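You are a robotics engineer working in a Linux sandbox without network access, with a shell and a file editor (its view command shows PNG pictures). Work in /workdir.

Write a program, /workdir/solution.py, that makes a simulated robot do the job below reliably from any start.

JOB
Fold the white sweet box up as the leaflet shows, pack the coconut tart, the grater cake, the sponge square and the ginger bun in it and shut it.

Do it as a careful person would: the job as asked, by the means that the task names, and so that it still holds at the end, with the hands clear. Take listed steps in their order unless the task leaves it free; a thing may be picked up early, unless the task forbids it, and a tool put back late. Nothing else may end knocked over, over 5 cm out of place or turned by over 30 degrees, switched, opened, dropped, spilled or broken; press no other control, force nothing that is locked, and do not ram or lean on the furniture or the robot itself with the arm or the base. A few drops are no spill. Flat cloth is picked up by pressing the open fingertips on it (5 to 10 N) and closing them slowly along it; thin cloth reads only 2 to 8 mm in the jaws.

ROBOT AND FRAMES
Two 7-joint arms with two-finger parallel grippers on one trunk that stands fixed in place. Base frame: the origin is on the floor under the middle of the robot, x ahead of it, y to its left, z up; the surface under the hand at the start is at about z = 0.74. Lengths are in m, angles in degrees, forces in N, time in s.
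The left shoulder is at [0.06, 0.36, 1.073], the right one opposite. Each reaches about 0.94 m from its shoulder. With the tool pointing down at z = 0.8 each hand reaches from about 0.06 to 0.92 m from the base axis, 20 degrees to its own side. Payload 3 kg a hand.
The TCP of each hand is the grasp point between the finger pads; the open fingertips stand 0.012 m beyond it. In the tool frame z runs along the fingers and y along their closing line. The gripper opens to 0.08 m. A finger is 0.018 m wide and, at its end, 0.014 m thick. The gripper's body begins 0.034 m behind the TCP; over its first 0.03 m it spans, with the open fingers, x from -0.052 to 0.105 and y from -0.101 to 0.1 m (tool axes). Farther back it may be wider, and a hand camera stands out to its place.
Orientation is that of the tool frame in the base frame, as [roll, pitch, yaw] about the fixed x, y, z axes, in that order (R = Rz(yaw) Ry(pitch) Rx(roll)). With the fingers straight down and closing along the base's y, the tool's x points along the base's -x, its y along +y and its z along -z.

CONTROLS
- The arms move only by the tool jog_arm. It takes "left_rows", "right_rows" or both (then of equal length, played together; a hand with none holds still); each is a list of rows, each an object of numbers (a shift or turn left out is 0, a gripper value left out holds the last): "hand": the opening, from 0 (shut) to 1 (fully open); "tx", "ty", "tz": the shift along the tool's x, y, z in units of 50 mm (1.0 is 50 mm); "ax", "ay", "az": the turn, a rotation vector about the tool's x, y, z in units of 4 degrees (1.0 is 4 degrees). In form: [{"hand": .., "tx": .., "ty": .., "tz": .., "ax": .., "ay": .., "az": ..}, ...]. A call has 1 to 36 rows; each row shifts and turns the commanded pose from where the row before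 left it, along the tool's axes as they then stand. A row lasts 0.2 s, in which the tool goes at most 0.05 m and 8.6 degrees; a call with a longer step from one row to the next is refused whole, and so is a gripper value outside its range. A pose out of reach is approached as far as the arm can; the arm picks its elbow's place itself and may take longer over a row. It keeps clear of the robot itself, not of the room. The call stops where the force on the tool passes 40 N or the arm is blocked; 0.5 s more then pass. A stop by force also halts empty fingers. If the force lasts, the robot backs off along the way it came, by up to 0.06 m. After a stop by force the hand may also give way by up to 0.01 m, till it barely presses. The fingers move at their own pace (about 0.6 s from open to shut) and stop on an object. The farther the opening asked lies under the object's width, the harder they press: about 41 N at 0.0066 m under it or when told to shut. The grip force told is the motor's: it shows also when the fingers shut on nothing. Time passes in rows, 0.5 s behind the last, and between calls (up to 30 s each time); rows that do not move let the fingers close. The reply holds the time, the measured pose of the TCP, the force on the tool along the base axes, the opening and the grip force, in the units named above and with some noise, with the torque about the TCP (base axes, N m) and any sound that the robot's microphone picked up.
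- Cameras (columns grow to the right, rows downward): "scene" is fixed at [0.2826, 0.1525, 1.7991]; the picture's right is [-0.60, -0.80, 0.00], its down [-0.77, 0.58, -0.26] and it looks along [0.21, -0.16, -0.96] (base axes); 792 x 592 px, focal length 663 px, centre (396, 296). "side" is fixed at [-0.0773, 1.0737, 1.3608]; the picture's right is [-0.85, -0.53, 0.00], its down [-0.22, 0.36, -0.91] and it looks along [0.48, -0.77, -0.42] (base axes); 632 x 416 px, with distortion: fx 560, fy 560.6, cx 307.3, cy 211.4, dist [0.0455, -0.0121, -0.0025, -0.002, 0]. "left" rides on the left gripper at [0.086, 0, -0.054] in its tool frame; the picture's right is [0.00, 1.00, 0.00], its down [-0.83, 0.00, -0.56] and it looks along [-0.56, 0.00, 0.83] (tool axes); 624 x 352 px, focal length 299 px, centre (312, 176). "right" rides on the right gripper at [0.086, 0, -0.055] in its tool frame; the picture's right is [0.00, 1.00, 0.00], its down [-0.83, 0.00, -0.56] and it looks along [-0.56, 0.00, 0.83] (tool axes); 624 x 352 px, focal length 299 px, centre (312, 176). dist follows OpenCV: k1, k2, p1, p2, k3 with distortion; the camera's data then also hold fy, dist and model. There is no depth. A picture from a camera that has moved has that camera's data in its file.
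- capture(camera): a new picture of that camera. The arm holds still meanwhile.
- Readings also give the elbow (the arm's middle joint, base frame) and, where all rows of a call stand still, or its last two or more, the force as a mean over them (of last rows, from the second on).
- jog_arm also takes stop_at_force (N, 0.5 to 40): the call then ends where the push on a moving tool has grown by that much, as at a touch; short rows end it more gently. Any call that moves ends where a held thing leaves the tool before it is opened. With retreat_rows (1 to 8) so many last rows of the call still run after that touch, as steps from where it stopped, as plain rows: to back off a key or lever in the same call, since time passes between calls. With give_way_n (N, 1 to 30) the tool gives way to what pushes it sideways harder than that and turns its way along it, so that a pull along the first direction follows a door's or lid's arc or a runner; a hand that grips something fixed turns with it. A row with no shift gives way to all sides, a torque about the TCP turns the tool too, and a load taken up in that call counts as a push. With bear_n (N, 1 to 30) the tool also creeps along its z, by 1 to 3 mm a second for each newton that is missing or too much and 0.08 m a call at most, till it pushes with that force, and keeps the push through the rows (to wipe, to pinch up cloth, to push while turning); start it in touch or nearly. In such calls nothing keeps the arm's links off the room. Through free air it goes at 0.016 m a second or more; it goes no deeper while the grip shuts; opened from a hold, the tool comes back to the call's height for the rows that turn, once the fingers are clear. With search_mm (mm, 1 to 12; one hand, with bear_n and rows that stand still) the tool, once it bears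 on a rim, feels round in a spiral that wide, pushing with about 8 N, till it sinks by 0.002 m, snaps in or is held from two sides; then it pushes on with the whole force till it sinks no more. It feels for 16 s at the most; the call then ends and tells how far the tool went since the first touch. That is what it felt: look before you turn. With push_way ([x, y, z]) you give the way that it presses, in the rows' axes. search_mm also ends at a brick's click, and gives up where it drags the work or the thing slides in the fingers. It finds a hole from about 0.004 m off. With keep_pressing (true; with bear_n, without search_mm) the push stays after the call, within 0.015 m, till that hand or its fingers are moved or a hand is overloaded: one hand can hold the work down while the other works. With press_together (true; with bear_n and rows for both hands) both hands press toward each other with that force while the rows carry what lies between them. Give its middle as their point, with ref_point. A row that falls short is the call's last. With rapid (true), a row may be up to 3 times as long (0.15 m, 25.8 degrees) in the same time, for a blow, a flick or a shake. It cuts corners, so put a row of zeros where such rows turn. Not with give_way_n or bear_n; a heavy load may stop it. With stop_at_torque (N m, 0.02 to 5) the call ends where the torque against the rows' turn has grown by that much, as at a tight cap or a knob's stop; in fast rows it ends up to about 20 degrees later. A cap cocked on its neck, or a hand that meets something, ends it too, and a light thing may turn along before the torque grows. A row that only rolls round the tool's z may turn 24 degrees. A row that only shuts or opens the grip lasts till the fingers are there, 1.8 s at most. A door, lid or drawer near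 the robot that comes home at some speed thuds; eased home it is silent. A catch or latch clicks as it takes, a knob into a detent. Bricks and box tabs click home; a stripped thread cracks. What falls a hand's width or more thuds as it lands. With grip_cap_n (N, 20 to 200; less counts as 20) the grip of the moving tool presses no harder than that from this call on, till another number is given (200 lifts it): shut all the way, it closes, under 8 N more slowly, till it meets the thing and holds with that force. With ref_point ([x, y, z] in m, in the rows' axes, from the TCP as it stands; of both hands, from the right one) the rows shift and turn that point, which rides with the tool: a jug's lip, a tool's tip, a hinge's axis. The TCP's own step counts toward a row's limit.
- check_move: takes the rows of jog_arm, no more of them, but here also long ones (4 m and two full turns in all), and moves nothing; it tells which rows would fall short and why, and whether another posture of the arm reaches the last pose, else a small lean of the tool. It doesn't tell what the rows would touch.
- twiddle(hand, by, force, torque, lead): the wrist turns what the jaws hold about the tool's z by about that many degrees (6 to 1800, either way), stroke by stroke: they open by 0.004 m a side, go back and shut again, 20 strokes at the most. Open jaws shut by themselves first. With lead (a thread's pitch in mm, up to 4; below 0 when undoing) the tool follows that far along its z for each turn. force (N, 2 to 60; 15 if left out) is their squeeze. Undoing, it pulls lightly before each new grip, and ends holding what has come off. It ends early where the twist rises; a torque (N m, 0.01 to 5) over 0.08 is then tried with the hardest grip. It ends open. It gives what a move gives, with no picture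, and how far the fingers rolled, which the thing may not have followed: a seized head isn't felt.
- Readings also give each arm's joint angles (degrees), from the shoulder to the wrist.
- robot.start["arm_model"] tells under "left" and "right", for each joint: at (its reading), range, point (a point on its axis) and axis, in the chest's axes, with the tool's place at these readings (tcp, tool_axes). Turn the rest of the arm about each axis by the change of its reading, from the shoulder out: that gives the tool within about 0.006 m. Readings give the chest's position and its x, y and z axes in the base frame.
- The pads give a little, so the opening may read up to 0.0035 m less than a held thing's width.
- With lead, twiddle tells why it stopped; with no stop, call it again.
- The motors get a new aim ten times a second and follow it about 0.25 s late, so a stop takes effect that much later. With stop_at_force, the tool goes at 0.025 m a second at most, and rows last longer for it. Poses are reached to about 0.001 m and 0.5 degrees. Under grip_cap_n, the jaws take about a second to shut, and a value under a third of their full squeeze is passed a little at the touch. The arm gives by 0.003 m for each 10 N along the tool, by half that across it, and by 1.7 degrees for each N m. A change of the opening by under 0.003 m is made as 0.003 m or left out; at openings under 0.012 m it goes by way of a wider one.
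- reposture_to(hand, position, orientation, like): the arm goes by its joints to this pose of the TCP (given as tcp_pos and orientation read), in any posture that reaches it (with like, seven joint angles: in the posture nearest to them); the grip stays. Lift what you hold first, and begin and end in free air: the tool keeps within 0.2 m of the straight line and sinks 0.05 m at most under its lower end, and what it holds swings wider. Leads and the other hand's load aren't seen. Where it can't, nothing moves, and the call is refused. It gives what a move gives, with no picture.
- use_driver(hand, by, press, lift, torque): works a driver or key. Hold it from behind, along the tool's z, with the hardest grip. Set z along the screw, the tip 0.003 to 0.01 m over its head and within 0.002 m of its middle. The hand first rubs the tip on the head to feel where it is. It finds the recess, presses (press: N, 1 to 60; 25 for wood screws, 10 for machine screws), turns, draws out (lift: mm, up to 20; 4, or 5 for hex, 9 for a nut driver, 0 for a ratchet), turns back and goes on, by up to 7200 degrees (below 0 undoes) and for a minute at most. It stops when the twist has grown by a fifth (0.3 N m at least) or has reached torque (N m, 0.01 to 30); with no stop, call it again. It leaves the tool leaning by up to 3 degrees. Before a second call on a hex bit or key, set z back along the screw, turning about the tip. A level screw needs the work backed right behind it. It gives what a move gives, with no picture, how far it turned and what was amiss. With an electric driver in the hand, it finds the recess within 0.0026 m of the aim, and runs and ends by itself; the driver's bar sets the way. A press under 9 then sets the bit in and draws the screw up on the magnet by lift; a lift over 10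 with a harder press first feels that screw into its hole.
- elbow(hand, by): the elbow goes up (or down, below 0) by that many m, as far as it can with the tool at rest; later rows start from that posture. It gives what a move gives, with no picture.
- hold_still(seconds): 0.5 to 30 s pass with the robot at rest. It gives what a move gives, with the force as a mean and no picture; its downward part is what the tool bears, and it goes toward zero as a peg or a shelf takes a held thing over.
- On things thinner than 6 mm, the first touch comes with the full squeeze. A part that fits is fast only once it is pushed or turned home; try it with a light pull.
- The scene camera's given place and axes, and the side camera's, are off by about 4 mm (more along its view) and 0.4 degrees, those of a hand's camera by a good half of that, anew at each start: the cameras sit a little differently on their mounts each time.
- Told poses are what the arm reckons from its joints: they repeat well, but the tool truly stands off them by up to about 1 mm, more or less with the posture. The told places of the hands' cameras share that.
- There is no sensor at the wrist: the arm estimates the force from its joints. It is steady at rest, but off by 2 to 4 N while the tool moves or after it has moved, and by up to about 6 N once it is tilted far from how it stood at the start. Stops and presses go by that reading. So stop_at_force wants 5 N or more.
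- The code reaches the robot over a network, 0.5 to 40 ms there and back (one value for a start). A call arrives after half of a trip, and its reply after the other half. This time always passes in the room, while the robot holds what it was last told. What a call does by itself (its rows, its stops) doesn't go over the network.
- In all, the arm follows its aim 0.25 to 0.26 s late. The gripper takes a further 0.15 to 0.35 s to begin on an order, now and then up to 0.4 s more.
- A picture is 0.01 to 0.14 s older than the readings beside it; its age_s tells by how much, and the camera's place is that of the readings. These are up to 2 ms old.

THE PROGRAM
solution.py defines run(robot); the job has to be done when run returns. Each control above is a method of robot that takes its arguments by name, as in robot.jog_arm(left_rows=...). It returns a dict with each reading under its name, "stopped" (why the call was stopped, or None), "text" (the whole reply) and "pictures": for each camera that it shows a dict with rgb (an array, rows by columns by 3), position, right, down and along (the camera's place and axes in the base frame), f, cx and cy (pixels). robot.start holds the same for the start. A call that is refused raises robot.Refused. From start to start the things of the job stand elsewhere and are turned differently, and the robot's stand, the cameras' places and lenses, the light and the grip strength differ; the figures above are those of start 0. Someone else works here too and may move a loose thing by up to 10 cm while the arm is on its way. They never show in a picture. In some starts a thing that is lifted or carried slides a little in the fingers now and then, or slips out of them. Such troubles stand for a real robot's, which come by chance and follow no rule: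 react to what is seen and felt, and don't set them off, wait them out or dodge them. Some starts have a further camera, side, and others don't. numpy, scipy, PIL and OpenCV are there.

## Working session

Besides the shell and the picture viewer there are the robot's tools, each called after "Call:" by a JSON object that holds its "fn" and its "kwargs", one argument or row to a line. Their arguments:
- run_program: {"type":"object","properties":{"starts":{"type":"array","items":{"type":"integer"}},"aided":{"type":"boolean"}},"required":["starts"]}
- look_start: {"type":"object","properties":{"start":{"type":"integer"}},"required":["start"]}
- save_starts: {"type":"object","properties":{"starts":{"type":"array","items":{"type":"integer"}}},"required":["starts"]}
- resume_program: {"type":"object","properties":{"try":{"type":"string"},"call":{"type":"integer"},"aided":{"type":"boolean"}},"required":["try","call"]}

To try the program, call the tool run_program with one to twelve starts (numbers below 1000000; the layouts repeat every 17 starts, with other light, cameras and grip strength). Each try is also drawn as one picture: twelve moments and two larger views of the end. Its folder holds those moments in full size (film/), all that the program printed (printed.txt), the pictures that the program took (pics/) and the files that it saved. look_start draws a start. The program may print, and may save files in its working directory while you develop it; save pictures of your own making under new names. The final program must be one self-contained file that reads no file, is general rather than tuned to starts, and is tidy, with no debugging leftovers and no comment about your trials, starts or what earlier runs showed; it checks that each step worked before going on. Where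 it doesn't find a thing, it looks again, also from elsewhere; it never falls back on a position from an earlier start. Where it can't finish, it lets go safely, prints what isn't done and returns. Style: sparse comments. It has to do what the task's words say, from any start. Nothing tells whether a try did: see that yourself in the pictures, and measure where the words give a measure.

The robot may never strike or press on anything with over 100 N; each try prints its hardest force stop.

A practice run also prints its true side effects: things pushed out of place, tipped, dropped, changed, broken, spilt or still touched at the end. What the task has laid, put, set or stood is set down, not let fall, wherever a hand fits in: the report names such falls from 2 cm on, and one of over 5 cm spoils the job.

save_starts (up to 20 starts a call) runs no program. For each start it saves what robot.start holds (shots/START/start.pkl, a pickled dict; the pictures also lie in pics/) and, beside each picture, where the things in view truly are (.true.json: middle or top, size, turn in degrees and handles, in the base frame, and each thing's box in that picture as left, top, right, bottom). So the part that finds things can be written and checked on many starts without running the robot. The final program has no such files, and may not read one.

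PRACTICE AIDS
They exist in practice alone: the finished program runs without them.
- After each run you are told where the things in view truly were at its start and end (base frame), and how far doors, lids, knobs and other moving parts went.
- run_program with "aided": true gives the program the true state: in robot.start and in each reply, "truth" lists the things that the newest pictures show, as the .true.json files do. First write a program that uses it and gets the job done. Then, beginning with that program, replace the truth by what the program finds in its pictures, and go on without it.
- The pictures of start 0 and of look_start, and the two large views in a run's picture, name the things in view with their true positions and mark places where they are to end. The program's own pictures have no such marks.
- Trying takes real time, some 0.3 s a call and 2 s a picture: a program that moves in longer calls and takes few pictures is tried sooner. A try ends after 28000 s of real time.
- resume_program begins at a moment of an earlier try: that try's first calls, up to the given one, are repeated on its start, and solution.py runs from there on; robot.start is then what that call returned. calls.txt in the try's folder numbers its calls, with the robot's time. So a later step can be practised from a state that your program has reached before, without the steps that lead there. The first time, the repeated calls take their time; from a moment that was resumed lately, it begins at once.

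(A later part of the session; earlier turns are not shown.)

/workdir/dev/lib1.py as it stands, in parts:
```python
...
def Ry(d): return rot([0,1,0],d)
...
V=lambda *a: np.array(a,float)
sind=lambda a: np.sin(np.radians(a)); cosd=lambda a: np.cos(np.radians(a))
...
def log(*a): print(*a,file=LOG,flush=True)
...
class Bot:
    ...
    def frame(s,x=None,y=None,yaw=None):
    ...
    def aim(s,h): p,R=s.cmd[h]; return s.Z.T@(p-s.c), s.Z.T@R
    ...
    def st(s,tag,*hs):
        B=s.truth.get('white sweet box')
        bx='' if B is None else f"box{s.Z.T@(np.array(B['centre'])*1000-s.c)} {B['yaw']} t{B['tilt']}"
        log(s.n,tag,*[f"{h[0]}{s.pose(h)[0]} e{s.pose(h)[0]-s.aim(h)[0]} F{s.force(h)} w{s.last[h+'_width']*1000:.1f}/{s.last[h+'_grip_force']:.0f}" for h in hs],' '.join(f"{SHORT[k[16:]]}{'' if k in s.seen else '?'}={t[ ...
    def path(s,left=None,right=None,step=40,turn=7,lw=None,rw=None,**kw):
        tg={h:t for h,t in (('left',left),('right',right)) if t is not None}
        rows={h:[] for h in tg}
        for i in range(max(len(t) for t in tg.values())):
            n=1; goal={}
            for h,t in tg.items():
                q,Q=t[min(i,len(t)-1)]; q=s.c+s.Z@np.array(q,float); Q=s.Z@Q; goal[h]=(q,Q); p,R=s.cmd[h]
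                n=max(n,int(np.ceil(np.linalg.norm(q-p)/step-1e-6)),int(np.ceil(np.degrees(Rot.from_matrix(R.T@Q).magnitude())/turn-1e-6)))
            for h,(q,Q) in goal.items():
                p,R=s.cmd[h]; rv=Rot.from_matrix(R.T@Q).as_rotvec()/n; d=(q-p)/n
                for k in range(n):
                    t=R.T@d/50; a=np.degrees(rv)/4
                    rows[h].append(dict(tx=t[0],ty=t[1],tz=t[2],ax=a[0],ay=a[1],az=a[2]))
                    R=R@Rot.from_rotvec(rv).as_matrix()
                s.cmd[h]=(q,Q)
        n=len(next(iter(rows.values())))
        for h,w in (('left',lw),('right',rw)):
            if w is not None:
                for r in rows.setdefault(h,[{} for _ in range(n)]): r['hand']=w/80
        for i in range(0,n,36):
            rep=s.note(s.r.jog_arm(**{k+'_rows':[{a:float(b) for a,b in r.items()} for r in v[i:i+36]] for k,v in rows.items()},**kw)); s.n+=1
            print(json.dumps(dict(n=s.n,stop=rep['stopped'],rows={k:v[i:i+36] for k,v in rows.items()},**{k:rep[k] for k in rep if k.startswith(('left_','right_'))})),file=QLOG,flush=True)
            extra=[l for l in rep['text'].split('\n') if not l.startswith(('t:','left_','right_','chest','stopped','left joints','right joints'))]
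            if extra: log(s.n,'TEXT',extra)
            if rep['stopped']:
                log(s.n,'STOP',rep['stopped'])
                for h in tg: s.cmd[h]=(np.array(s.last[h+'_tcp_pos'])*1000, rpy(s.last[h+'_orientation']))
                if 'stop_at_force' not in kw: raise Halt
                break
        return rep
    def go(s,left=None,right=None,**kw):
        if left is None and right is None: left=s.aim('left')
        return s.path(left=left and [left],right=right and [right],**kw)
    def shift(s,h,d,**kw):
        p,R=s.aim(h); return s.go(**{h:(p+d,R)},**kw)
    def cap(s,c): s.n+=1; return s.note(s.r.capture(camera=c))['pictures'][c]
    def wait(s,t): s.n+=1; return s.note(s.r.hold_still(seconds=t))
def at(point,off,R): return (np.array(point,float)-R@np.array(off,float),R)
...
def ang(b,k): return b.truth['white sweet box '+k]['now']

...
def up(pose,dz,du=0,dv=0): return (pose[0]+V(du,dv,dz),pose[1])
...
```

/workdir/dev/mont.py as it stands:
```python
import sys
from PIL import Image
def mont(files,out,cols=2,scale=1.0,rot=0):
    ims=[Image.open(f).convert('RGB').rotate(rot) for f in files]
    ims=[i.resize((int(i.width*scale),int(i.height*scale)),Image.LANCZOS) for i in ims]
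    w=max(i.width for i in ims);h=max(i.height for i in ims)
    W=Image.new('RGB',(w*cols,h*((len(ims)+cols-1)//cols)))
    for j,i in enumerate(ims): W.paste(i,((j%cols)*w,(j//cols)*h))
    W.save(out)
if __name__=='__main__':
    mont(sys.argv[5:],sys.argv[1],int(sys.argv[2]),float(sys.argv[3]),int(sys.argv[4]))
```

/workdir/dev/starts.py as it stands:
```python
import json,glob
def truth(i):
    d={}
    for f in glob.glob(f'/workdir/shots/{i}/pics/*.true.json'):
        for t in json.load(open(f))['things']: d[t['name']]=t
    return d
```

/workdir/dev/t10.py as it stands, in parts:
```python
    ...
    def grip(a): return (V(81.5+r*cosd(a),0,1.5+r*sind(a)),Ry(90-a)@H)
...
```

```bash
cd /workdir; cat dev/lay.py; python dev/lay.py; ls -la /tmp/lay.png; cat runs/026_start3/log.txt | cut -c1-230; cat runs/027_start3/log.txt | cut -c1-230
```

```text
import sys; sys.path.insert(0,'/workdir/dev')
from starts import *; from rect import *; from geo import *
OUT=np.array([(78,-188),(82,-142),(108,-142),(128,-132),(130,-83),(130,84),(128,130),(108,140),(81,136),(118,188),(118,277),(77,298),(60,338)],float)
OUT=np.vstack([OUT,OUT[::-1]*[-1,1]])
ims=[]
for i in range(17):
    T=truth(i); c=load(f'/workdir/shots/{i}/pics/000_scene.png')
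    xs=np.arange(1.1,0.1,-0.004); ys=np.arange(0.75,-0.55,-0.004); Y,X=np.meshgrid(ys,xs)
    m=(proj(c,np.stack([X,Y,X*0+0.74],-1))-0.5).astype(np.float32); im=cv2.remap(c['rgb'],m[...,0],m[...,1],cv2.INTER_LINEAR)
    px=lambda P: np.stack([(750-P[:,1])/4,(1100-P[:,0])/4],1).astype(np.int32)
    def poly(t,P,col): cv2.polylines(im,[px(P@Rz(t['yaw'])[:2,:2].T+np.array(t['centre'][:2])*1000)],True,col,1)
    sq=lambda t: np.array([(1,1),(1,-1),(-1,-1),(-1,1)])*np.array(t['size'][:2])*500
    B=T.get('white sweet box')
    if B: poly(B,OUT,(0,255,0))
    for k in ('leaflet','cooling board'):
        if k in T: poly(T[k],sq(T[k]),(0,255,255))
    cv2.putText(im,f"{i} {B['centre'][0]*1000:.0f},{B['centre'][1]*1000:.0f},{B['yaw']:.0f}" if B else str(i),(2,243),0,0.5,(255,255,0),1)
    ims.append(im)
ims+=[ims[0]*0]*3
cv2.imwrite('/tmp/lay.png',np.vstack([np.hstack(ims[i:i+5]) for i in range(0,20,5)])[:,:,::-1])
-rw-r--r-- 1 agent agent 1991306 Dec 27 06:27 /tmp/lay.png
frame 500.2 208 -7.3
1 TEXT ["left joints allow a turn about the tool's z of: [200.0, -160.0]"]
2 TEXT ["left joints allow a turn about the tool's z of: [160.0, -230.0]"]
3 TEXT ["left joints allow a turn about the tool's z of: [160.0, -230.0]"]
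4 TEXT ["right joints allow a turn about the tool's z of: [10.0, -320.0]"]
5 TEXT ["right joints allow a turn about the tool's z of: [0.0, -360.0]"]
6 TEXT ["right joints allow a turn about the tool's z of: [40.0, -360.0]"]
6 hold r[-104.2  -39.4   17.6] e[0.6 0.5 6.6] r[ 0.2 -0.3 -0.1] F[ 1.8  0.5 13.8] w0.0/32  box[0.8 0.1 2. ] -7.0 t0
7 TEXT ["left joints allow a turn about the tool's z of: [160.0, -230.0]"]
8 TEXT ["left joints allow a turn about the tool's z of: [160.0, -230.0]"]
8 sq l[106.5   0.2  14.8] e[3.2 0.2 1.2] r[-0.  -0.5 -0. ] F[10.3  2.6  0.5] w45.9/4 r[-105.5  -39.2   17.8] e[-0.6  0.6  6.8] r[ 0.2 -0.2  0.1] F[ 0.9  0.9 13.6] w0.0/32  box[-1.3  0.8  2. ] -7.0 t0
9 TEXT ["left joints allow a turn about the tool's z of: [160.0, -230.0]"]
9 9 l[103.5   0.3  47. ] e[2.5 0.3 1.1] r[-0.1 -0.5  0. ] F[ 9.8  1.8 -1.8] w45.9/4 r[-106.   -39.2   17.8] e[-1.1  0.7  6.8] r[ 0.3 -0.2  0.2] F[ 0.1  0.8 13.2] w0.0/32 RS=2.5 BW=2.6 LS=8.3 box[-2.3  0.7 13. ] -7.0 t8
10 TEXT ["left joints allow a turn about the tool's z of: [170.0, -200.0]"]
10 top l[ 65.3  -0.3 139.5] e[ 1.8 -0.3  1. ] r[-0.1 -0.6 -0.1] F[ 8.1 -1.9  2.4] w45.5/3 r[-106.1  -39.3   17.8] e[-1.2  0.6  6.8] r[ 0.2 -0.2  0. ] F[-0.2  0.9 13.6] w0.0/32 RS=6.7 BW=10.4 LS=34.1 box[-16.3  -0.1  48. ] -7.0 t35
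12 TEXT ["left joints allow a turn about the tool's z of: [160.0, -230.0]"]
12 down l[115.5   0.1  17.8] e[-0.8  0.1  0.3] r[-0.  -0.  -0.1] F[ 1.3 -1.   1.6] w44.9/0 r[-105.8  -39.2   17.6] e[-0.9  0.7  6.6] r[ 0.2 -0.2  0.1] F[ 0.8  0.1 14.3] w0.0/33 FW=1.1 LS=1.4 box[-1.3  0.8  3. ] -7.0 t1
13 TEXT ["left joints allow a turn about the tool's z of: [160.0, -230.0]", "right joints allow a turn about the tool's z of: [10.0, -320.0]"]
13 rel LS=9.2 box[-1.2 -0.2  2. ] -7.0 t0
frame 499.0 208.0 -6.77
14 TEXT ["left joints allow a turn about the tool's z of: [250.0, -140.0]"]
15 TEXT ["left joints allow a turn about the tool's z of: [250.0, -140.0]"]
16 TEXT ["left joints allow a turn about the tool's z of: [250.0, -140.0]"]
16 hold l[103.5   9.9  16.5] e[ 0.4 -0.1  6.6] r[ 0.   0.  -0.1] F[-6.2  1.9 17.4] w60.1/0 LS=9.2 box[0. 0. 1.] -7.0 t0
17 TEXT ["right joints allow a turn about the tool's z of: [0.0, -330.0]"]
18 TEXT ["right joints allow a turn about the tool's z of: [30.0, -360.0]"]
19 TEXT ["right joints allow a turn about the tool's z of: [30.0, -360.0]"]
19 sq l[104.4   9.7  16.5] e[ 1.3 -0.3  6.6] r[-0.  -0.2 -0.1] F[-3.4  1.2 16.2] w60.1/0 r[-145.5  -35.6   17.9] e[-1.5 -0.6  0.6] r[-0.1 -0.1  0. ] F[-3.9  1.7  0.1] w0.0/32 LS=9.8 box[ 1.1 -0.9  1. ] -7.0 t0
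20 TEXT ["right joints allow a turn about the tool's z of: [30.0, -360.0]"]
20 9 l[104.8   9.6  16.5] e[ 1.7 -0.4  6.6] r[-0.1 -0.2 -0. ] F[-2.1  1.  15.5] w60.1/0 r[-138.3  -35.6   49. ] e[-0.4 -0.6 -0.1] r[ 0.  -0.1  0. ] F[ 2.4  1.2 -0.7] w0.0/33 LS=13.3 box[ 1.1 -0.9  1. ] -7.0 t0
21 TEXT ["right joints allow a turn about the tool's z of: [20.0, -300.0]"]
21 top l[104.8   9.6  16.5] e[ 1.7 -0.4  6.6] r[-0.1 -0.2 -0. ] F[-1.8  1.1 15.1] w60.1/0 r[-95.2 -35.3 138.3] e[-0.5 -0.3  0.1] r[-0.1 -0.1  0. ] F[ 2.2  2.1 -0.8] w0.0/32 LS=13.2 box[ 1.1 -0.9  1. ] -7.0 t0
23 TEXT ["right joints allow a turn about the tool's z of: [30.0, -360.0]"]
23 down l[104.8   9.6  16.5] e[ 1.7 -0.4  6.6] r[-0.  -0.2 -0. ] F[-1.9  0.7 15.3] w60.1/0 r[-153.9  -35.3   17.4] e[ 0.1 -0.3  0.1] r[ 0.  -0.1  0. ] F[3.9 1.8 2.8] w0.0/33 LS=13.2 box[ 1.1 -0.9  1. ] -7.0 t0
frame 500.0 207.0 -6.9
24 TEXT ["right joints allow a turn about the tool's z of: [30.0, -360.0]"]
25 TEXT ["right joints allow a turn about the tool's z of: [30.0, -360.0]"]
25 45 l[103.8  10.7  16.5] e[ 1.8 -0.4  6.6] r[-0.1 -0.3 -0. ] F[-2.2  1.1 15.6] w60.1/0 r[-136.4  -35.3   38.6] e[ 0.1 -0.3  0.5] r[ 0.  -0.1  0.1] F[-1.9  2.  -0.6] w0.0/32 LS=13.2 box[0. 0. 1.] -7.0 t0
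26 TEXT ["right joints allow a turn about the tool's z of: [40.0, -360.0]"]
26 top l[103.8  10.7  16.5] e[ 1.8 -0.4  6.6] r[-0.1 -0.3 -0. ] F[-2.3  1.  16.2] w60.1/0 r[-65.4 -35.2  45.3] e[-0.1 -0.2  0.9] r[-0.1 -0.1  0.1] F[ 1.4  2.7 -0.3] w0.0/32 LS=13.2 box[1.  0.1 1. ] -7.0 t0
27 TEXT ["right joints allow a turn about the tool's z of: [10.0, -310.0]"]
27 rel LS=13.2 box[1.  0.1 1. ] -7.0 t0
frame 501.0 207.0 -6.9
28 TEXT ["left joints allow a turn about the tool's z of: [250.0, -140.0]"]
frame 500.0 207.0 -6.77
29 TEXT ["right joints allow a turn about the tool's z of: [10.0, -320.0]"]
30 TEXT ["right joints allow a turn about the tool's z of: [40.0, -360.0]"]
31 TEXT ["right joints allow a turn about the tool's z of: [40.0, -360.0]"]
32 TEXT ["left joints allow a turn about the tool's z of: [250.0, -140.0]"]
33 TEXT ["left joints allow a turn about the tool's z of: [250.0, -140.0]"]
34 TEXT ["left joints allow a turn about the tool's z of: [250.0, -140.0]"]
34 45 l[128.8 -14.7  38.2] e[1.6 0.3 1.1] r[ 0.  -0.3  0.1] F[ 4.9 -0.3  1.4] w0.0/34 r[-103.9  -35.    18.2] e[-1.   0.   1.2] r[0.  0.  0.1] F[-0.4  2.3  0.3] w0.0/33 BW=3.0 FW=1.1 LS=11.1 box[-7.3  2.2 17. ] -6.0 t11
35 TEXT ["left joints allow a turn about the tool's z of: [250.0, -140.0]"]
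35 top l[ 62.  -15.2  45.1] e[ 0.9 -0.2  1. ] r[-0.1 -0.1  0.3] F[ 5.9  0.4 -0.8] w0.0/34 r[-105.3  -34.6   20. ] e[-2.3  0.4  3. ] r[0.  0.  0.1] F[-4.2  1.4  7.1] w0.0/33 RS=60.3 BW=2.0 FW=1.3 LS=13.4 box[-38.4   1.5  13. ] -5.0
36 TEXT ["left joints allow a turn about the tool's z of: [250.0, -140.0]"]
36 rel RS=29.4 LS=13.3 box[-35.5   1.8   1. ] -5.0 t0
frame 465.0 213.0 -4.96
37 TEXT ["right joints allow a turn about the tool's z of: [10.0, -320.0]"]
37 end RS=29.4 LS=13.3 box[0. 0. 1.] -5.0 t0
frame 500.2 208 -7.3
6 hold r[-104.8  -40.    17.6] e[ 0.1 -0.2  6.6] F[ 1.7 -3.  17.2] w0.0/32  box[0.8 0.1 2. ] -7.0 t0
8 sq l[106.7   1.   15.2] e[3.4 1.  1.6] F[ 8.3  0.8 -0.4] w45.9/4 r[-105.7  -39.7   17.8] e[-0.9  0.2  6.8] F[ 0.9 -3.3 16.3] w0.0/32  box[-0.3  1.   2. ] -7.0 t0
10 top l[ 54.1   0.2 150.1] e[-0.3  0.2  0.3] F[ 2.  -1.8  0.7] w44.9/0 r[-105.9  -39.4   17.8] e[-1.   0.5  6.8] F[ 0.7 -3.5 15.9] w0.0/32  box[-0.3  1.   2. ] -7.0 t1
11 down l[111.7  -0.4  60.1] e[-0.2 -0.4  0.8] F[ 0.4 -0.1 -1.5] w44.9/0 r[-105.9  -39.4   17.8] e[-1.   0.5  6.8] F[ 0.4 -2.2 15.7] w0.0/33  box[-0.3  1.   2. ] -7.0 t1
13 rel LS=2.3 box[-0.3  1.   1. ] -7.0 t0
frame 500.0 209.0 -6.77
16 hold l[103.1  -0.5  16.5] e[-0.  -0.5  6.6] F[-5.2  2.1 16.1] w60.1/0 LS=2.3 box[0. 0. 1.] -7.0 t0
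20 45 l[103.9  -0.8  16.4] e[ 0.8 -0.8  6.5] F[-4.3  2.1 15.9] w60.1/0 r[-73.8 -35.8  41.4] e[-0.4 -0.8  0.8] F[ 1.8  0.  -0.4] w55.1/0 LS=2.2 box[1.  0.1 1. ] -7.0 t0
21 TEXT ['right hand out of reach, approached as far as the arm can: row 11 (row 11: the arm would meet the other arm; short by 0.006 m and 0.0 degrees)']
21 top l[104.   -0.8  16.4] e[ 0.9 -0.8  6.5] F[-4.   1.8 15.8] w60.1/0 r[-35.7 -35.   67.4] e[-14.    0.    8.8] F[-0.4  3.8  1.5] w55.1/0 LS=2.2 box[1.  0.1 1. ] -7.0 t0
22 rel LS=2.2 box[1.  0.1 1. ] -7.0 t0
24 pinch r[-95.9 -35.   40.8] e[-14.4   0.    9.3] F[2.9 1.2 1. ] w0.0/34 LS=2.2 box[1.  0.1 1. ] -7.0 t0
25 TEXT ['right hand out of reach, approached as far as the arm can: row 9 (row 9: the arm would meet the other arm; short by 0.007 m and 0.0 degrees)']
25 top l[104.1  -0.9  16.4] e[ 1.  -0.9  6.5] F[-3.6  1.7 15.9] w60.1/0 r[-84.2 -36.  100.5] e[-44.6  -1.  -40.1] F[ 1.1  2.1 -2.3] w0.0/34 LS=2.2 box[1.  0.1 1. ] -7.0 t0
29 TEXT ['stops so far: 1, the hardest at 50 N']
29 STOP stopped in row 6 (right hand): the force on the tool passed its limit at 50 N (the readings are from after the stop); the commanded pose is now the measured one
29 halt l[103.1   0.4  40.1] e[-0.   0.4  0.2] F[ 0.5  2.8 -0.6] w60.1/0 r[-123.5  -34.7   18.1] e[0. 0. 0.] F[1.2 0.7 2.1] w2.0/0 LF=1.2 box[-2.  -0.2  2. ] -7.0 t1
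```

View /tmp/lay.png

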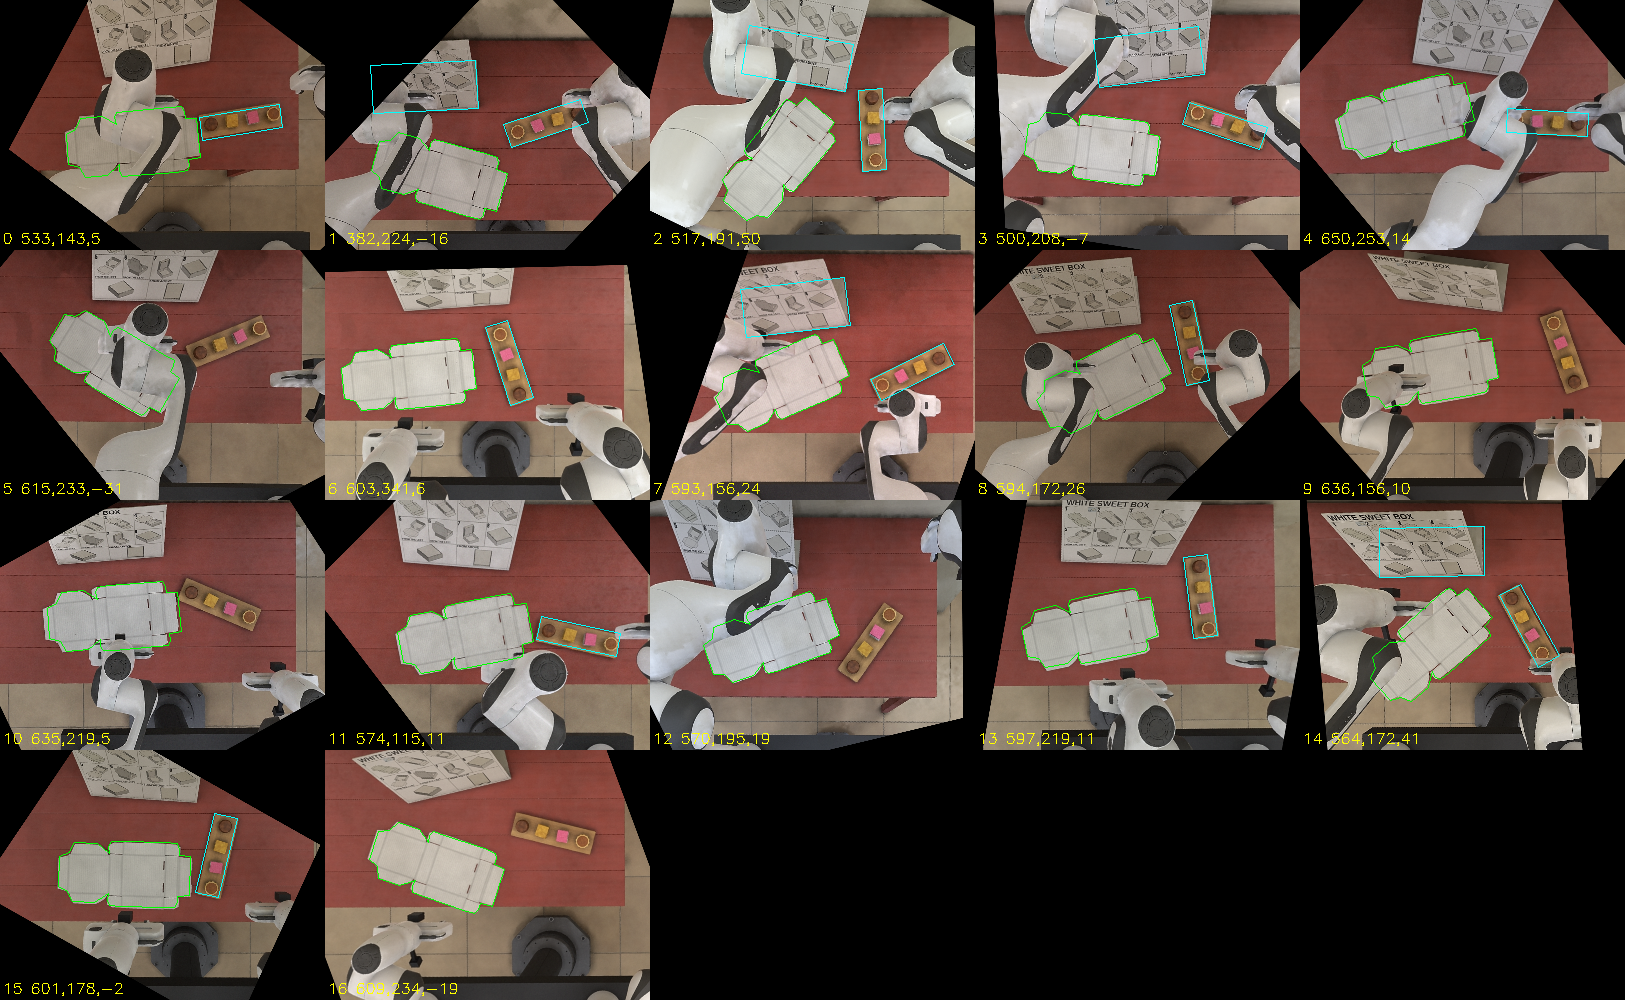

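```bash
cd /workdir; for r in 022 023 024; do echo == $r; sed -n '/^def main/,$p' runs/${r}_start3/solution.py; grep -v TEXT runs/${r}_start3/log.txt | sed -E 's/ r\[ ?-?[0-9.]+ +-?[0-9.]+ +-?[0-9.]+ ?\] F/ F/g' | cut -c1-200; done; cat dev/t15.py | head -40
```

```text
== 022
def main(b):
    b.frame(500.2,208,-7.3)
    b.go(left=(V(90,0,150),H),lw=80)
    def pose(ub,zb,w,D,s=1):
        """outer pad corner at (ub,zb); inner finger on the card, pressed D deep"""
        t=np.degrees(np.arcsin((3-zb)/(w+14*(zb>3))))
        p,R=at((ub,0,zb),(0,w/2,12),Ry(t)@H)
        return p-V(0,0,D),Ry(t-0.24*D)@H
    def edge(a): return 81.5+48.5*cosd(a)+1.5*sind(a),48.5*sind(a)
    def stroke(D,plan,bias,z0=0,a0=0):
        w=80; u0=edge(a0)[0]+2.5
        b.go(left=pose(u0,-1,w,-8),lw=80); b.go(left=pose(u0,-1,w,D),step=3); b.st('press','left')
        for a,w2 in plan:
            ue,ze=edge(a); zb=max(-1,ze-z0-1)
            if a>a0: b.go(left=pose(ue-bias,zb,w,D),step=2,turn=2); b.st(f' a{a}','left')
            if w2!=w:
                w=w2; b.go(left=pose(ue-bias,zb,w,D),lw=w); b.st(f' w{w}','left')
        b.grip('left',80); b.shift('left',V(0,0,D+4),step=3); b.shift('left',V(8,0,50)); b.st('rel'); b.frame()
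    stroke(7,[(0,74),(0,70),(7,66.5),(14,63),(21,59.5),(28,56)],1.5)
    b.cap('side')
frame 500.2 208 -7.3
3 press l[93.8 -0.2 13.4] e[ 0.6 -0.2  7.4] F[-4.6  2.1 18.6] w79.9/0  box[0.8 0.1 1. ] -7.0 t0
4  w74 l[94.1 -0.2 13.5] e[ 1.9 -0.2  7.5] F[-1.4  1.9 17.7] w75.9/8  box[1.8 0.2 1. ] -7.0 t0
5  w70 l[95.8 -0.2 13.5] e[ 1.6 -0.2  7.5] F[-1.2  1.4 17.7] w70.0/0  box[-0.2 -0.   1. ] -7.0 t0
6  a7 l[94.6 -0.3 16.2] e[ 1.5 -0.3  7.1] F[ 2.   1.7 15.1] w70.0/0  box[-0.2 -0.   1. ] -7.0 t0
7  w66.5 l[94.2 -0.3 15.8] e[-0.6 -0.3  6.7] F[-4.1  1.9 17.3] w67.3/2  box[0.8 0.1 1. ] -7.0 t0
8  a14 l[93.2 -0.3 18.5] e[ 0.  -0.3  6. ] F[-1.1  1.8 14.4] w67.0/1  box[0.8 0.1 1. ] -7.0 t0
9  w63 l[94.5 -0.8 18.6] e[-0.4 -0.8  6.1] F[-3.6  2.1 15. ] w63.4/2  box[ 3.9 -0.5  1. ] -7.0 t0
10  a21 l[92.9 -0.8 21.8] e[ 0.1 -0.8  6.1] F[-1.5 -0.2 12. ] w63.4/0  box[ 3.9 -0.5  1. ] -7.0 t0
11  w59.5 l[93.5 -0.7 21.7] e[-0.8 -0.7  5.9] F[-3.4  0.4 12.8] w59.4/1  box[ 5.9 -0.3  1. ] -7.0 t0
12  a28 l[91.6 -0.6 25.2] e[-0.1 -0.6  6.4] F[-1.2  1.9 12.4] w59.1/0  box[ 5.9 -0.3  1. ] -7.0 t0
13  w56 l[92.9 -0.7 24.6] e[-0.4 -0.7  5.8] F[-3.9  1.7 13.7] w56.4/1  box[8.9 0.1 1. ] -7.0 t0
16 rel  box[-1.2 -0.2  2. ] -8.0 t0
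frame 499.0 208.0 -7.91
== 023
def main(b):
    b.frame(500.2,208,-7.3)
    b.go(left=(V(90,0,150),H),lw=80)
    def pose(ub,zb,w,D,s=1):
        t=np.degrees(np.arcsin((3-zb)/(w+14*(zb>3))))
        p,R=at((ub,0,zb),(0,w/2,12),Ry(t)@H)
        return p-V(0,0,D),Ry(t-0.2*D)@H
    def edge(a): return 81.5+48.5*cosd(a)+1.5*sind(a),48.5*sind(a)
    def stroke(D,plan,bias,z0=0,a0=0):
        w=80; u0=edge(a0)[0]+2.5; log('stroke',D,bias)
        b.go(left=pose(u0,-1,w,-8),lw=80); b.go(left=pose(u0,-1,w,D),step=3); b.st('press','left')
        for a,w2 in plan:
            ue,ze=edge(a); zb=max(-1,ze-z0-1)
            if a>a0: b.go(left=pose(ue-bias,zb,w,D),step=2,turn=2); b.st(f' a{a}','left'); a0=a
            if w2!=w:
                w=w2; b.go(left=pose(ue-bias,zb,w,D),lw=w); b.st(f' w{w}','left')
        b.grip('left',80); b.shift('left',V(0,0,D+4),step=3); b.shift('left',V(8,0,50)); b.st('rel'); b.frame()
    for D,bias in ((8,4),(8,7)):
        stroke(D,[(0,73),(0,69.5),(7,66),(14,62.5),(21,59),(28,59)],bias)
        if ang(b,'right side')>3: break
    b.cap('side')
frame 500.2 208 -7.3
stroke 8 4
3 press l[93.5  0.3 13.4] e[0.4 0.3 8.4] F[-5.1  1.8 20.7] w79.9/0  box[0.8 0.1 1. ] -7.0 t0
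4  w73 l[93.7  0.3 13.4] e[3.5 0.3 8.4] F[ 3.8  1.1 17.8] w74.2/6  box[0.8 0.1 1. ] -7.0 t0
5  w69.5 l[94.1  0.2 13.6] e[2.1 0.2 8.6] F[ 1.6  1.7 18.6] w69.6/2  box[-1.2 -0.2  1. ] -7.0 t0
6  a7 l[92.9  0.2 15.9] e[2.1 0.2 7.8] F[ 1.8  3.9 18.8] w69.3/0 RS=1.4 box[-1.2 -0.2  1. ] -7.0 t0
7  w66 l[92.4  0.  15.8] e[-0.1  0.   7.7] F[-4.1  2.6 20.4] w66.7/2 RS=1.4 box[-1.2 -0.2  1. ] -7.0 t0
8  a14 l[91.4  0.1 18.5] e[0.5 0.1 7. ] F[-1.2  2.9 15.8] w66.3/1 RS=1.4 box[-1.2 -0.2  1. ] -7.0 t0
9  w62.5 l[92.  -0.1 18.2] e[-0.7 -0.1  6.7] F[-3.8  2.9 16.8] w62.7/2 RS=1.3 box[1.8 0.2 1. ] -7.0 t0
10  a21 l[90.3 -0.2 21.5] e[-0.2 -0.2  6.8] F[-1.2  2.4 14.6] w62.4/0 RS=1.3 box[1.8 0.2 1. ] -7.0 t0
11  w59 l[91.7 -0.5 21.3] e[-0.4 -0.5  6.5] F[-4.3  2.8 15.8] w59.7/1 RS=1.3 box[ 3.9 -0.5  1. ] -7.0 t0
12  a28 l[89.8 -0.5 24.7] e[ 0.4 -0.5  6.9] F[-2.7  3.7 14. ] w59.4/0 RS=1.3 box[ 3.9 -0.5  1. ] -7.0 t0
15 rel RS=1.3 box[-4.2 -0.5  1. ] -8.0 t0
frame 496.0 208.0 -7.91
stroke 8 7
17 press l[93.8 -0.6 13.2] e[ 0.6 -0.6  8.2] F[-2.9  3.2 21.2] w79.9/0 RS=1.3 box[0. 0. 1.] -8.0 t0
18  w73 l[92.4 -0.5 13.5] e[ 5.2 -0.5  8.5] F[ 8.9  1.9 16.3] w76.2/13 RS=1.1 box[1.  0.1 1. ] -8.0 t0
19  w69.5 l[91.9 -0.4 13.5] e[ 2.9 -0.4  8.5] F[ 0.6  2.  17.9] w70.0/0 RS=1.3 box[-9.3  1.7  1. ] -8.0 t0
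20  a7 l[90.6 -0.2 16.2] e[ 2.8 -0.2  8.1] F[ 5.3  1.5 15.5] w69.3/0 RS=1.3 box[-9.3  1.7  1. ] -8.0 t0
21  w66 l[90.1 -0.5 15.6] e[ 0.6 -0.5  7.5] F[-1.9  2.4 17.8] w66.7/2 RS=1.3 box[-9.2  0.7  1. ] -8.0 t0
22  a14 l[88.5 -0.6 18.6] e[ 0.6 -0.6  7.1] F[ 1.6  2.8 14.2] w66.3/0 RS=1.3 box[-9.2  0.7  1. ] -8.0 t0
23  w62.5 l[88.8 -0.9 18.3] e[-0.9 -0.9  6.8] F[-3.3  2.1 16.3] w62.7/2 RS=1.3 box[-7.2  1.   1. ] -8.0 t0
24  a21 l[87.1 -0.5 21.3] e[-0.3 -0.5  6.6] F[-1.9  2.5 15.5] w62.0/0 RS=1.3 box[-7.2  1.   1. ] -8.0 t0
25  w59 l[88.  -0.6 21.2] e[-1.1 -0.6  6.4] F[-4.4 -0.2 17.2] w59.4/0 RS=1.3 box[-4.2  1.4  1. ] -8.0 t0
26  a28 l[86.6 -0.6 24.5] e[ 0.2 -0.6  6.7] F[-1.1 -0.5 14.5] w59.1/0 RS=1.3 box[-4.2  1.4  1. ] -8.0 t0
29 rel RS=1.3 box[-11.3   1.5   1. ] -9.0 t0
frame 485.0 211.0 -8.8
== 024
def main(b):
    b.frame(500.2,208,-7.3)
    b.go(left=(V(90,0,150),H),lw=80)
    def pose(ub,zb,w,D,s=1):
        t=np.degrees(np.arcsin((3-zb)/(w+14*(zb>3))))
        p,R=at((ub,0,zb),(0,w/2,12),Ry(t)@H)
        return p-V(0,0,D),Ry(t-0.15*D)@H
    def edge(a): return 81.5+48.5*cosd(a)+1.5*sind(a),48.5*sind(a)
    def stroke(D,w0,w,bias,tops):
        u0=130+1.5; log('stroke',D,w0,w,bias)
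        b.go(left=pose(u0+4,-1,w0,-8),lw=w0); b.go(left=pose(u0+4,-1,w0,-1.5),step=3);  b.go(left=pose(u0-2.5,-1,w0,-1.5),step=2); b.st('touch','left')
        u0-=2.5
        b.go(left=pose(u0,-1,w0,D),step=3); b.st('press','left')
        b.go(left=pose(u0-bias,-1,w,D),lw=w); b.st(f' w{w}','left')
        for a in tops:
            ue,ze=edge(a); b.go(left=pose(ue-130+u0-bias,ze-1,w,D),step=2,turn=2); b.st(f' a{a}','left')
        b.grip('left',70); b.shift('left',V(0,0,D+4),step=3); b.shift('left',V(8,0,50)); b.st('rel'); b.frame()
    for D,w0,w,bias in ((10,62,56,4),(10,62,58,4),(10,50,44,4)):
        stroke(D,w0,w,bias,(6,12,18,26))
        if ang(b,'right side')>4: break
    b.cap('side')
frame 500.2 208 -7.3
stroke 10 62 56 4
4 touch l[99.4 -0.4 14.8] e[ 0.5 -0.4  0.3] F[3.3 0.9 1.2] w62.0/0  box[-0.2 -0.   2. ] -7.0 t0
5 press l[100.5  -0.5  13.2] e[ 1.6 -0.5 10.2] F[-5.1  1.1 24. ] w62.0/0  box[-0.2 -0.   1. ] -7.0 t0
6 STOP stopped in row 1 (left hand): the force on the tool passed its limit at 40 N (the readings are from after the stop); the commanded pose is now the measured one
6 halt l[100.5  -0.2  13.5] e[0. 0. 0.] F[2.6 0.5 2.5] w59.7/0 r[  99.6 -492.4  269.6] e[ 0.1 -0.1  0. ] F[ 1.4  0.2 -0.7] w79.9/0  box[-3.3  0.6  1. ] -7.0 t0
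H=Rz(-90)@DOWN
def ang(b,k): return b.truth['white sweet box '+k]['now']
def main(b):
    b.frame(500.2,208,-7.3)
    b.go(left=(V(90,0,150),H),lw=80)
    def pose(ub,zb,w,D,s=1):
        t=np.degrees(np.arcsin((3-zb)/(w+14*(zb>3))))
        p,R=at((ub,0,zb),(0,w/2,12),Ry(t)@H)
        return p-V(0,0,D),Ry(t-0.15*D)@H
    def edge(a): return 81.5+48.5*cosd(a)+1.5*sind(a),48.5*sind(a)
    def stroke(D,w0,w,bias,tops):
        u0=130+1.5; log('stroke',D,w0,w,bias)
        b.go(left=pose(u0+4,-1,w0,-8),lw=w0); b.go(left=pose(u0+4,-1,w0,-1.5),step=3);  b.go(left=pose(u0-2.5,-1,w0,-1.5),step=2); b.st('touch','left')
        u0-=2.5
        b.go(left=pose(u0,-1,w0,D),step=3); b.st('press','left')
        b.go(left=pose(u0-bias,-1,w,D),lw=w); b.st(f' w{w}','left')
        for a in tops:
            ue,ze=edge(a); b.go(left=pose(ue-130+u0-bias,ze-1,w,D),step=2,turn=2); b.st(f' a{a}','left')
        b.grip('left',70); b.shift('left',V(0,0,D+4),step=3); b.shift('left',V(8,0,50)); b.st('rel'); b.frame()
    for D,w0,w,bias in ((10,62,56,4),(10,62,58,4),(10,50,44,4)):
        stroke(D,w0,w,bias,(6,12,18,26))
        if ang(b,'right side')>4: break
    b.cap('side')
```

```bash
cd /workdir; sed -n 1,3p runs/018_start3/calls.txt | cut -c1-200; sed -n 26,31p runs/018_start3/calls.txt | cut -c1-160
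python - <<'E'
s=open('dev/lib1.py').read()
s=s.replace("""if not l.startswith(('t:','left_','right_','chest','stopped','left joints','right joints'))]""","""if not l.startswith(('t:','left_','right_','chest','stopped','left joints','right joints')) and l.strip()]""")
s=s.replace("""            if rep['stopped']:
                log(s.n,'STOP',rep['stopped'])""","""            if rep['stopped'] or 'out of reach' in rep['text']:
                log(s.n,'STOP',rep['stopped'])""")
open('dev/lib1.py','w').write(s)
E
cat > dev/t17.py <<'E'
tand=lambda a: np.tan(np.radians(a))
def bite(s,v,a,lam,e,inn=0):
    d=abs(90-lam-a); r=48.5-(e/cosd(d)+3*tand(d))/2-inn
    return at((s*(81.5+r*cosd(a)),v,1.5+r*sind(a)),(0,0,12-e/2),Ry(s*lam)@H)
def flip(b,h,s,v,a0):
    lam=15; e=(48.5*sind(a0)-0.5-14*sind(lam))/cosd(lam); log('e',e)
    p=bite(s,v,a0,lam,e); b.go(**{h:up(p,50)},**{h[0]+'w':34}); b.go(**{h:up(p,5)}); b.go(**{h:p},step=3); b.st('down',h)
    b.grip(h,0); b.st('shut',h)
    for a,lam,inn in ((25,15,0),(40,15,1),(55,12,1),(70,5,1),(85,-10,1),(100,-25,2),(115,-30,3),(125,-30,3),(136,-30,3)):
        b.go(**{h:bite(s,v,a,lam,e,inn)},step=6,turn=4); b.st(f'a{a}',h)
    b.cap('side')
    b.path(**{h:[bite(s,v,a,lam,e,0) for a,lam in ((120,-25),(105,-15),(90,0))]},step=12); b.grip(h,25); b.shift(h,V(0,0,40)); b.st('rel',h)
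def main(b):
    b.frame(499,213,-5)
    b.shift('right',V(0,0,20),step=4); b.go(left=up(b.aim('left'),50,5),right=up(b.aim('right'),100,-50,-200)); b.frame(); b.st('start')
    flip(b,'left',1,0,ang(b,'right side'))
E
cat dev/lib1.py dev/t17.py > solution.py
```

```text
1 1.6 s jog_arm
2 5.5 s jog_arm
3 7.3 s jog_arm
26 46.3 s jog_arm
27 48.2 s jog_arm
28 49.7 s jog_arm
29 51.3 s jog_arm
30 53.0 s jog_arm
31 54.4 s jog_arm
```

Call:
{"fn": "resume_program", "kwargs": {
  "try": "018_start3",
  "call": 28,
  "aided": true
}}

```text
start 3: the program ran to its end; ended at 76 s after 19 calls; force stops 0; side effects: none; picture: runs/028_start3/film.png
truly, at the start (base frame, m): white sweet box middle [0.5, 0.208, 0.741], turned -7.0 degrees; coconut tart middle [0.635, -0.133, 0.762], turned 162.0 degrees; white sweet box inside top [0.501, 0.21, 0.743], turned -7.0 degrees; grater cake middle [0.609, -0.211, 0.762], turned 166.0 degrees; sponge square middle [0.583, -0.288, 0.762], turned 157.0 degrees; ginger bun middle [0.557, -0.366, 0.762], turned 162.0 degrees; cooling board middle [0.596, -0.249, 0.746], turned 162.0 degrees; white sweet box right side middle [0.606, 0.195, 0.741], turned to 0.0 degrees (shut 90.0, open 0.0); white sweet box right back ear middle [0.62, 0.304, 0.741], turned to 0.0 degrees (shut 90.0, open 0.0); white sweet box right front ear middle [0.592, 0.083, 0.741], turned to -0.0 degrees (shut 90.0, open 0.0); leaflet middle [0.872, 0.054, 0.873], turned -83.0 degrees; white sweet box back wall middle [0.514, 0.318, 0.741], turned to -0.0 degrees (shut 90.0, open 0.0); white sweet box front wall middle [0.486, 0.098, 0.741], turned to -0.0 degrees (shut 90.0, open 0.0); white sweet box wall top middle [0.483, 0.07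, 0.741], turned to -0.0 degrees (shut 90.0, open 0.0); white sweet box right lid wing middle [0.623, 0.415, 0.741], turned to 0.0 degrees (shut 90.0, open 0.0); white sweet box inner wall middle [0.48, 0.043, 0.741], turned to 0.0 degrees (shut 90.0, open 0.0)
truly, at the end (base frame, m): white sweet box middle [0.497, 0.211, 0.742], turned -6.0 degrees; coconut tart middle [0.635, -0.133, 0.762], turned 162.0 degrees; white sweet box inside top [0.497, 0.213, 0.743], turned -6.0 degrees; grater cake middle [0.609, -0.211, 0.762], turned 166.0 degrees; sponge square middle [0.583, -0.288, 0.762], turned 157.0 degrees; ginger bun middle [0.557, -0.366, 0.762], turned 162.0 degrees; white sweet box right side middle [0.588, 0.202, 0.764], turned to 67.5 degrees (shut 90.0, open 0.0); white sweet box right back ear middle [0.598, 0.312, 0.764], turned to 0.0 degrees (shut 90.0, open 0.0); white sweet box right front ear middle [0.576, 0.09, 0.764], turned to -0.0 degrees (shut 90.0, open 0.0); white sweet box back wall middle [0.508, 0.322, 0.742], turned to -0.0 degrees (shut 90.0, open 0.0); white sweet box front wall middle [0.486, 0.1, 0.742], turned to 0.0 degrees (shut 90.0, open 0.0); white sweet box inner wall middle [0.481, 0.045, 0.742], turned to -0.0 degrees (shut 90.0, open 0.0); white sweet box left front ear middle [0.381, 0.11, 0.742], turned to 0.0 degrees (shut 90.0, open 0.0); white sweet box wall top middle [0.483, 0.073, 0.742], turned to -0.0 degrees (shut 90.0, open 0.0); white sweet box left side middle [0.391, 0.221, 0.742], turned to 0.2 degrees (shut 90.0, open 0.0); white sweet box right lid wing middle [0.614, 0.421, 0.742], turned to 0.0 degrees (shut 90.0, open 0.0)
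truly, parts that move: white sweet box right side turns from 90 (shut) to 0 (open) degrees: 0 at the start, 0 to 129.5 on the way, 67.5 at the end; white sweet box right back ear turns from 90 (shut) to 0 (open) degrees: 0 at the start, 0 to 0 on the way, 0 at the end; white sweet box right front ear turns from 90 (shut) to 0 (open) degrees: -0 at the start, -0 to -0 on the way, -0 at the end; white sweet box back wall turns from 90 (shut) to 0 (open) degrees: -0 at the start, -0 to 0.1 on the way, -0 at the end; white sweet box front wall turns from 90 (shut) to 0 (open) degrees: -0 at the start, -0 to -0 on the way, 0 at the end; white sweet box wall top turns from 90 (shut) to 0 (open) degrees: -0 at the start, -0 to -0 on the way, -0 at the end; white sweet box right lid wing turns from 90 (shut) to 0 (open) degrees: 0 at the start, 0 to 0 on the way, 0 at the end; white sweet box inner wall turns from 90 (shut) to 0 (open) degrees: 0 at the start, 0 to 0 on the way, -0 at the end
```

```bash
cd /workdir; cat $(ls -d runs/* | tail -1)/log.txt | cut -c1-200; ls runs/028_start3/film runs/028_start3/pics
```

```text
frame 499 213 -5
frame 501.0 211.0 -4.96
2 start RS=15.4 box[0. 0. 2.] -5.0 t0
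e 9.064883481078562
5 down l[119.8   0.3  19.5] e[0.7 0.3 1. ] F[-2.4  0.2  6.7] w33.3/0 RS=15.4 box[0. 0. 2.] -5.0 t0
6 shut l[121.2   0.2  22.6] e[2.1 0.2 4.1] F[-0.5  1.2 11.3] w14.2/44 RS=20.1 box[0. 0. 1.] -5.0 t0
7 a25 l[120.4   0.2  27.6] e[1.1 0.2 2.1] F[-0.8  1.3  7.4] w11.6/44 RS=27.0 box[0. 0. 1.] -5.0 t0
8 a40 l[115.9   0.1  37. ] e[1.1 0.1 2. ] F[0.8 1.8 5.4] w7.3/44 RS=41.0 box[0. 0. 1.] -5.0 t0
9 a55 l[108.7   0.1  44.5] e[1.6 0.1 1.3] F[2.4 1.5 5.9] w5.0/43 RS=54.5 box[0. 0. 1.] -5.0 t0
10 a70 l[97.8  0.1 50.4] e[1.1 0.1 1.6] F[1.5 0.3 7.2] w3.6/43 RS=69.5 box[0. 0. 1.] -5.0 t0
11 a85 l[84.4 -0.1 53.5] e[ 0.5 -0.1  2.4] F[-2.1  2.2  5.4] w2.3/44 RS=94.3 box[ 8.1 -0.3  1. ] -5.0 t0
12 a100 l[72.   0.7 49.4] e[0.9 0.7 0.4] F[1.2 1.6 5. ] w2.0/44 RS=112.9 box[11. -0.  2.] -5.0 t0
13 a115 l[61.3  0.  46.4] e[0.8 0.  1.4] F[4.  3.  7.5] w2.0/44 RS=120.3 box[ 7.1 -0.4  1. ] -5.0 t0
14 a125 l[56.3  0.2 45.1] e[1.9 0.2 3.7] F[ 7.1  1.4 11. ] w2.0/44 RS=123.5 box[ 4.1 -0.7  1. ] -5.0 t0
15 a136 l[52.5  0.  42.4] e[3.8 0.  6.4] F[ 7.3  2.2 16.6] w2.6/44 RS=129.5 box[ 4.1 -0.7  1. ] -5.0 t0
19 rel l[81.2  0.4 92.8] e[-0.3  0.4 -0.1] F[ 2.2 -0.6 -1.1] w25.1/0 RS=67.5 box[-4.  -0.3  2. ] -6.0 t0
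runs/028_start3/film:
00_0s.png
01_5s.png
02_13s.png
03_18s.png
04_27s.png
05_33s.png
06_45s.png
07_51s.png
08_62s.png
09_68s.png
10_75s.png
11_76s.png

runs/028_start3/pics:
055_side.json
055_side.png
```

```bash
cd /workdir; python - <<'E'
from PIL import Image
a=Image.open('runs/028_start3/pics/055_side.png'); print(a.size)
b=Image.open('runs/028_start3/film/09_68s.png'); print(b.size)
E
python dev/mont.py /tmp/m.png 2 1.0 0 runs/028_start3/pics/055_side.png runs/028_start3/film/09_68s.png; tail -4 runs/028_start3/q.jsonl | python -c "
import sys,json
for l in sys.stdin:
    d=json.loads(l); print(d['n'],d['left_tcp_pos'],d['left_orientation'],d['left_ft_force'],d['left_ft_torque'],d['left_width'])"
```

```text
(632, 416)
(640, 400)
14 [0.5571, 0.2063, 0.7851] [149.3, 0.2, 85.2] [7.2, 0.8, 11.0] [-0.08, 0.07, -0.23] 0.002
15 [0.5533, 0.2065, 0.7824] [148.7, 0.2, 85.2] [7.5, 1.6, 16.6] [-0.01, -0.2, -0.28] 0.0026
17 [0.5834, 0.2036, 0.7942] [179.9, -0.2, 85.1] [1.8, 0.4, 6.3] [0.11, -0.06, 0.01] 0.002
19 [0.5819, 0.2044, 0.8328] [180.0, -0.2, 85.0] [2.1, -0.8, -1.1] [0.24, 0.26, 0.02] 0.0251
```

View /tmp/m.png

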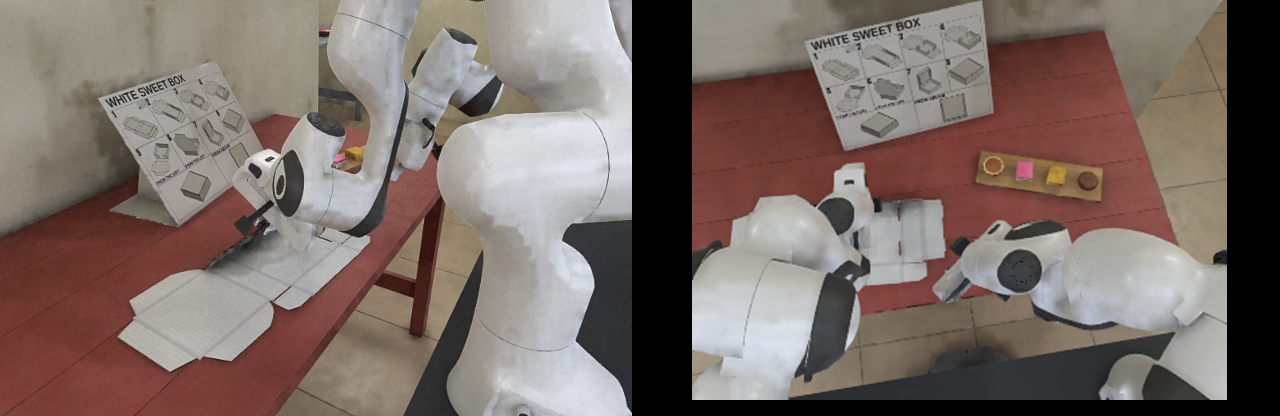

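```bash
cd /workdir; tail -8 runs/028_start3/calls.txt
sed -i '/^def main/,$d' dev/t17.py; cp dev/t17.py dev/lib2.py
cat > dev/t18.py <<'E'
def main(b):
    b.frame(501,211,-4.96); h='left'; s=1; v=0; e=9.06
    b.cmd[h]=(lambda p,R:(b.c+b.Z@p,b.Z@R))(*bite(s,v,136,-30,e,3))
    b.wait(.5); b.st('top',h)
    for a,lam in ((128,-28),(120,-25),(112,-20),(105,-15),(97,-8),(90,0)):
        b.go(**{h:bite(s,v,a,lam,e,0)},step=12); b.st(f'a{a}',h)
    b.grip(h,14); b.st('open',h); b.wait(2); b.st('open',h); b.grip(h,25); b.st('open',h)
    b.grip(h,0); b.st('shut',h)
    for top in (120,130,140):
        b.path(**{h:[bite(s,v,a,max(-30,90-a),e,2) for a in range(100,top+1,10)]},step=8); b.st(f'top{top}',h)
        b.path(**{h:[bite(s,v,a,max(-30,90-a),e,0) for a in range(top-10,89,-10)]},step=8); b.st(f'back',h)
        b.grip(h,25); b.st('open',h); b.grip(h,0)
    b.grip(h,25)
E
cat dev/lib1.py dev/lib2.py dev/t18.py > solution.py
```

```text
40 68.0 s jog_arm
41 68.9 s jog_arm
42 69.8 s jog_arm
43 70.7 s jog_arm
44 70.7 s capture
45 72.7 s jog_arm
46 74.9 s jog_arm
47 75.7 s jog_arm
```

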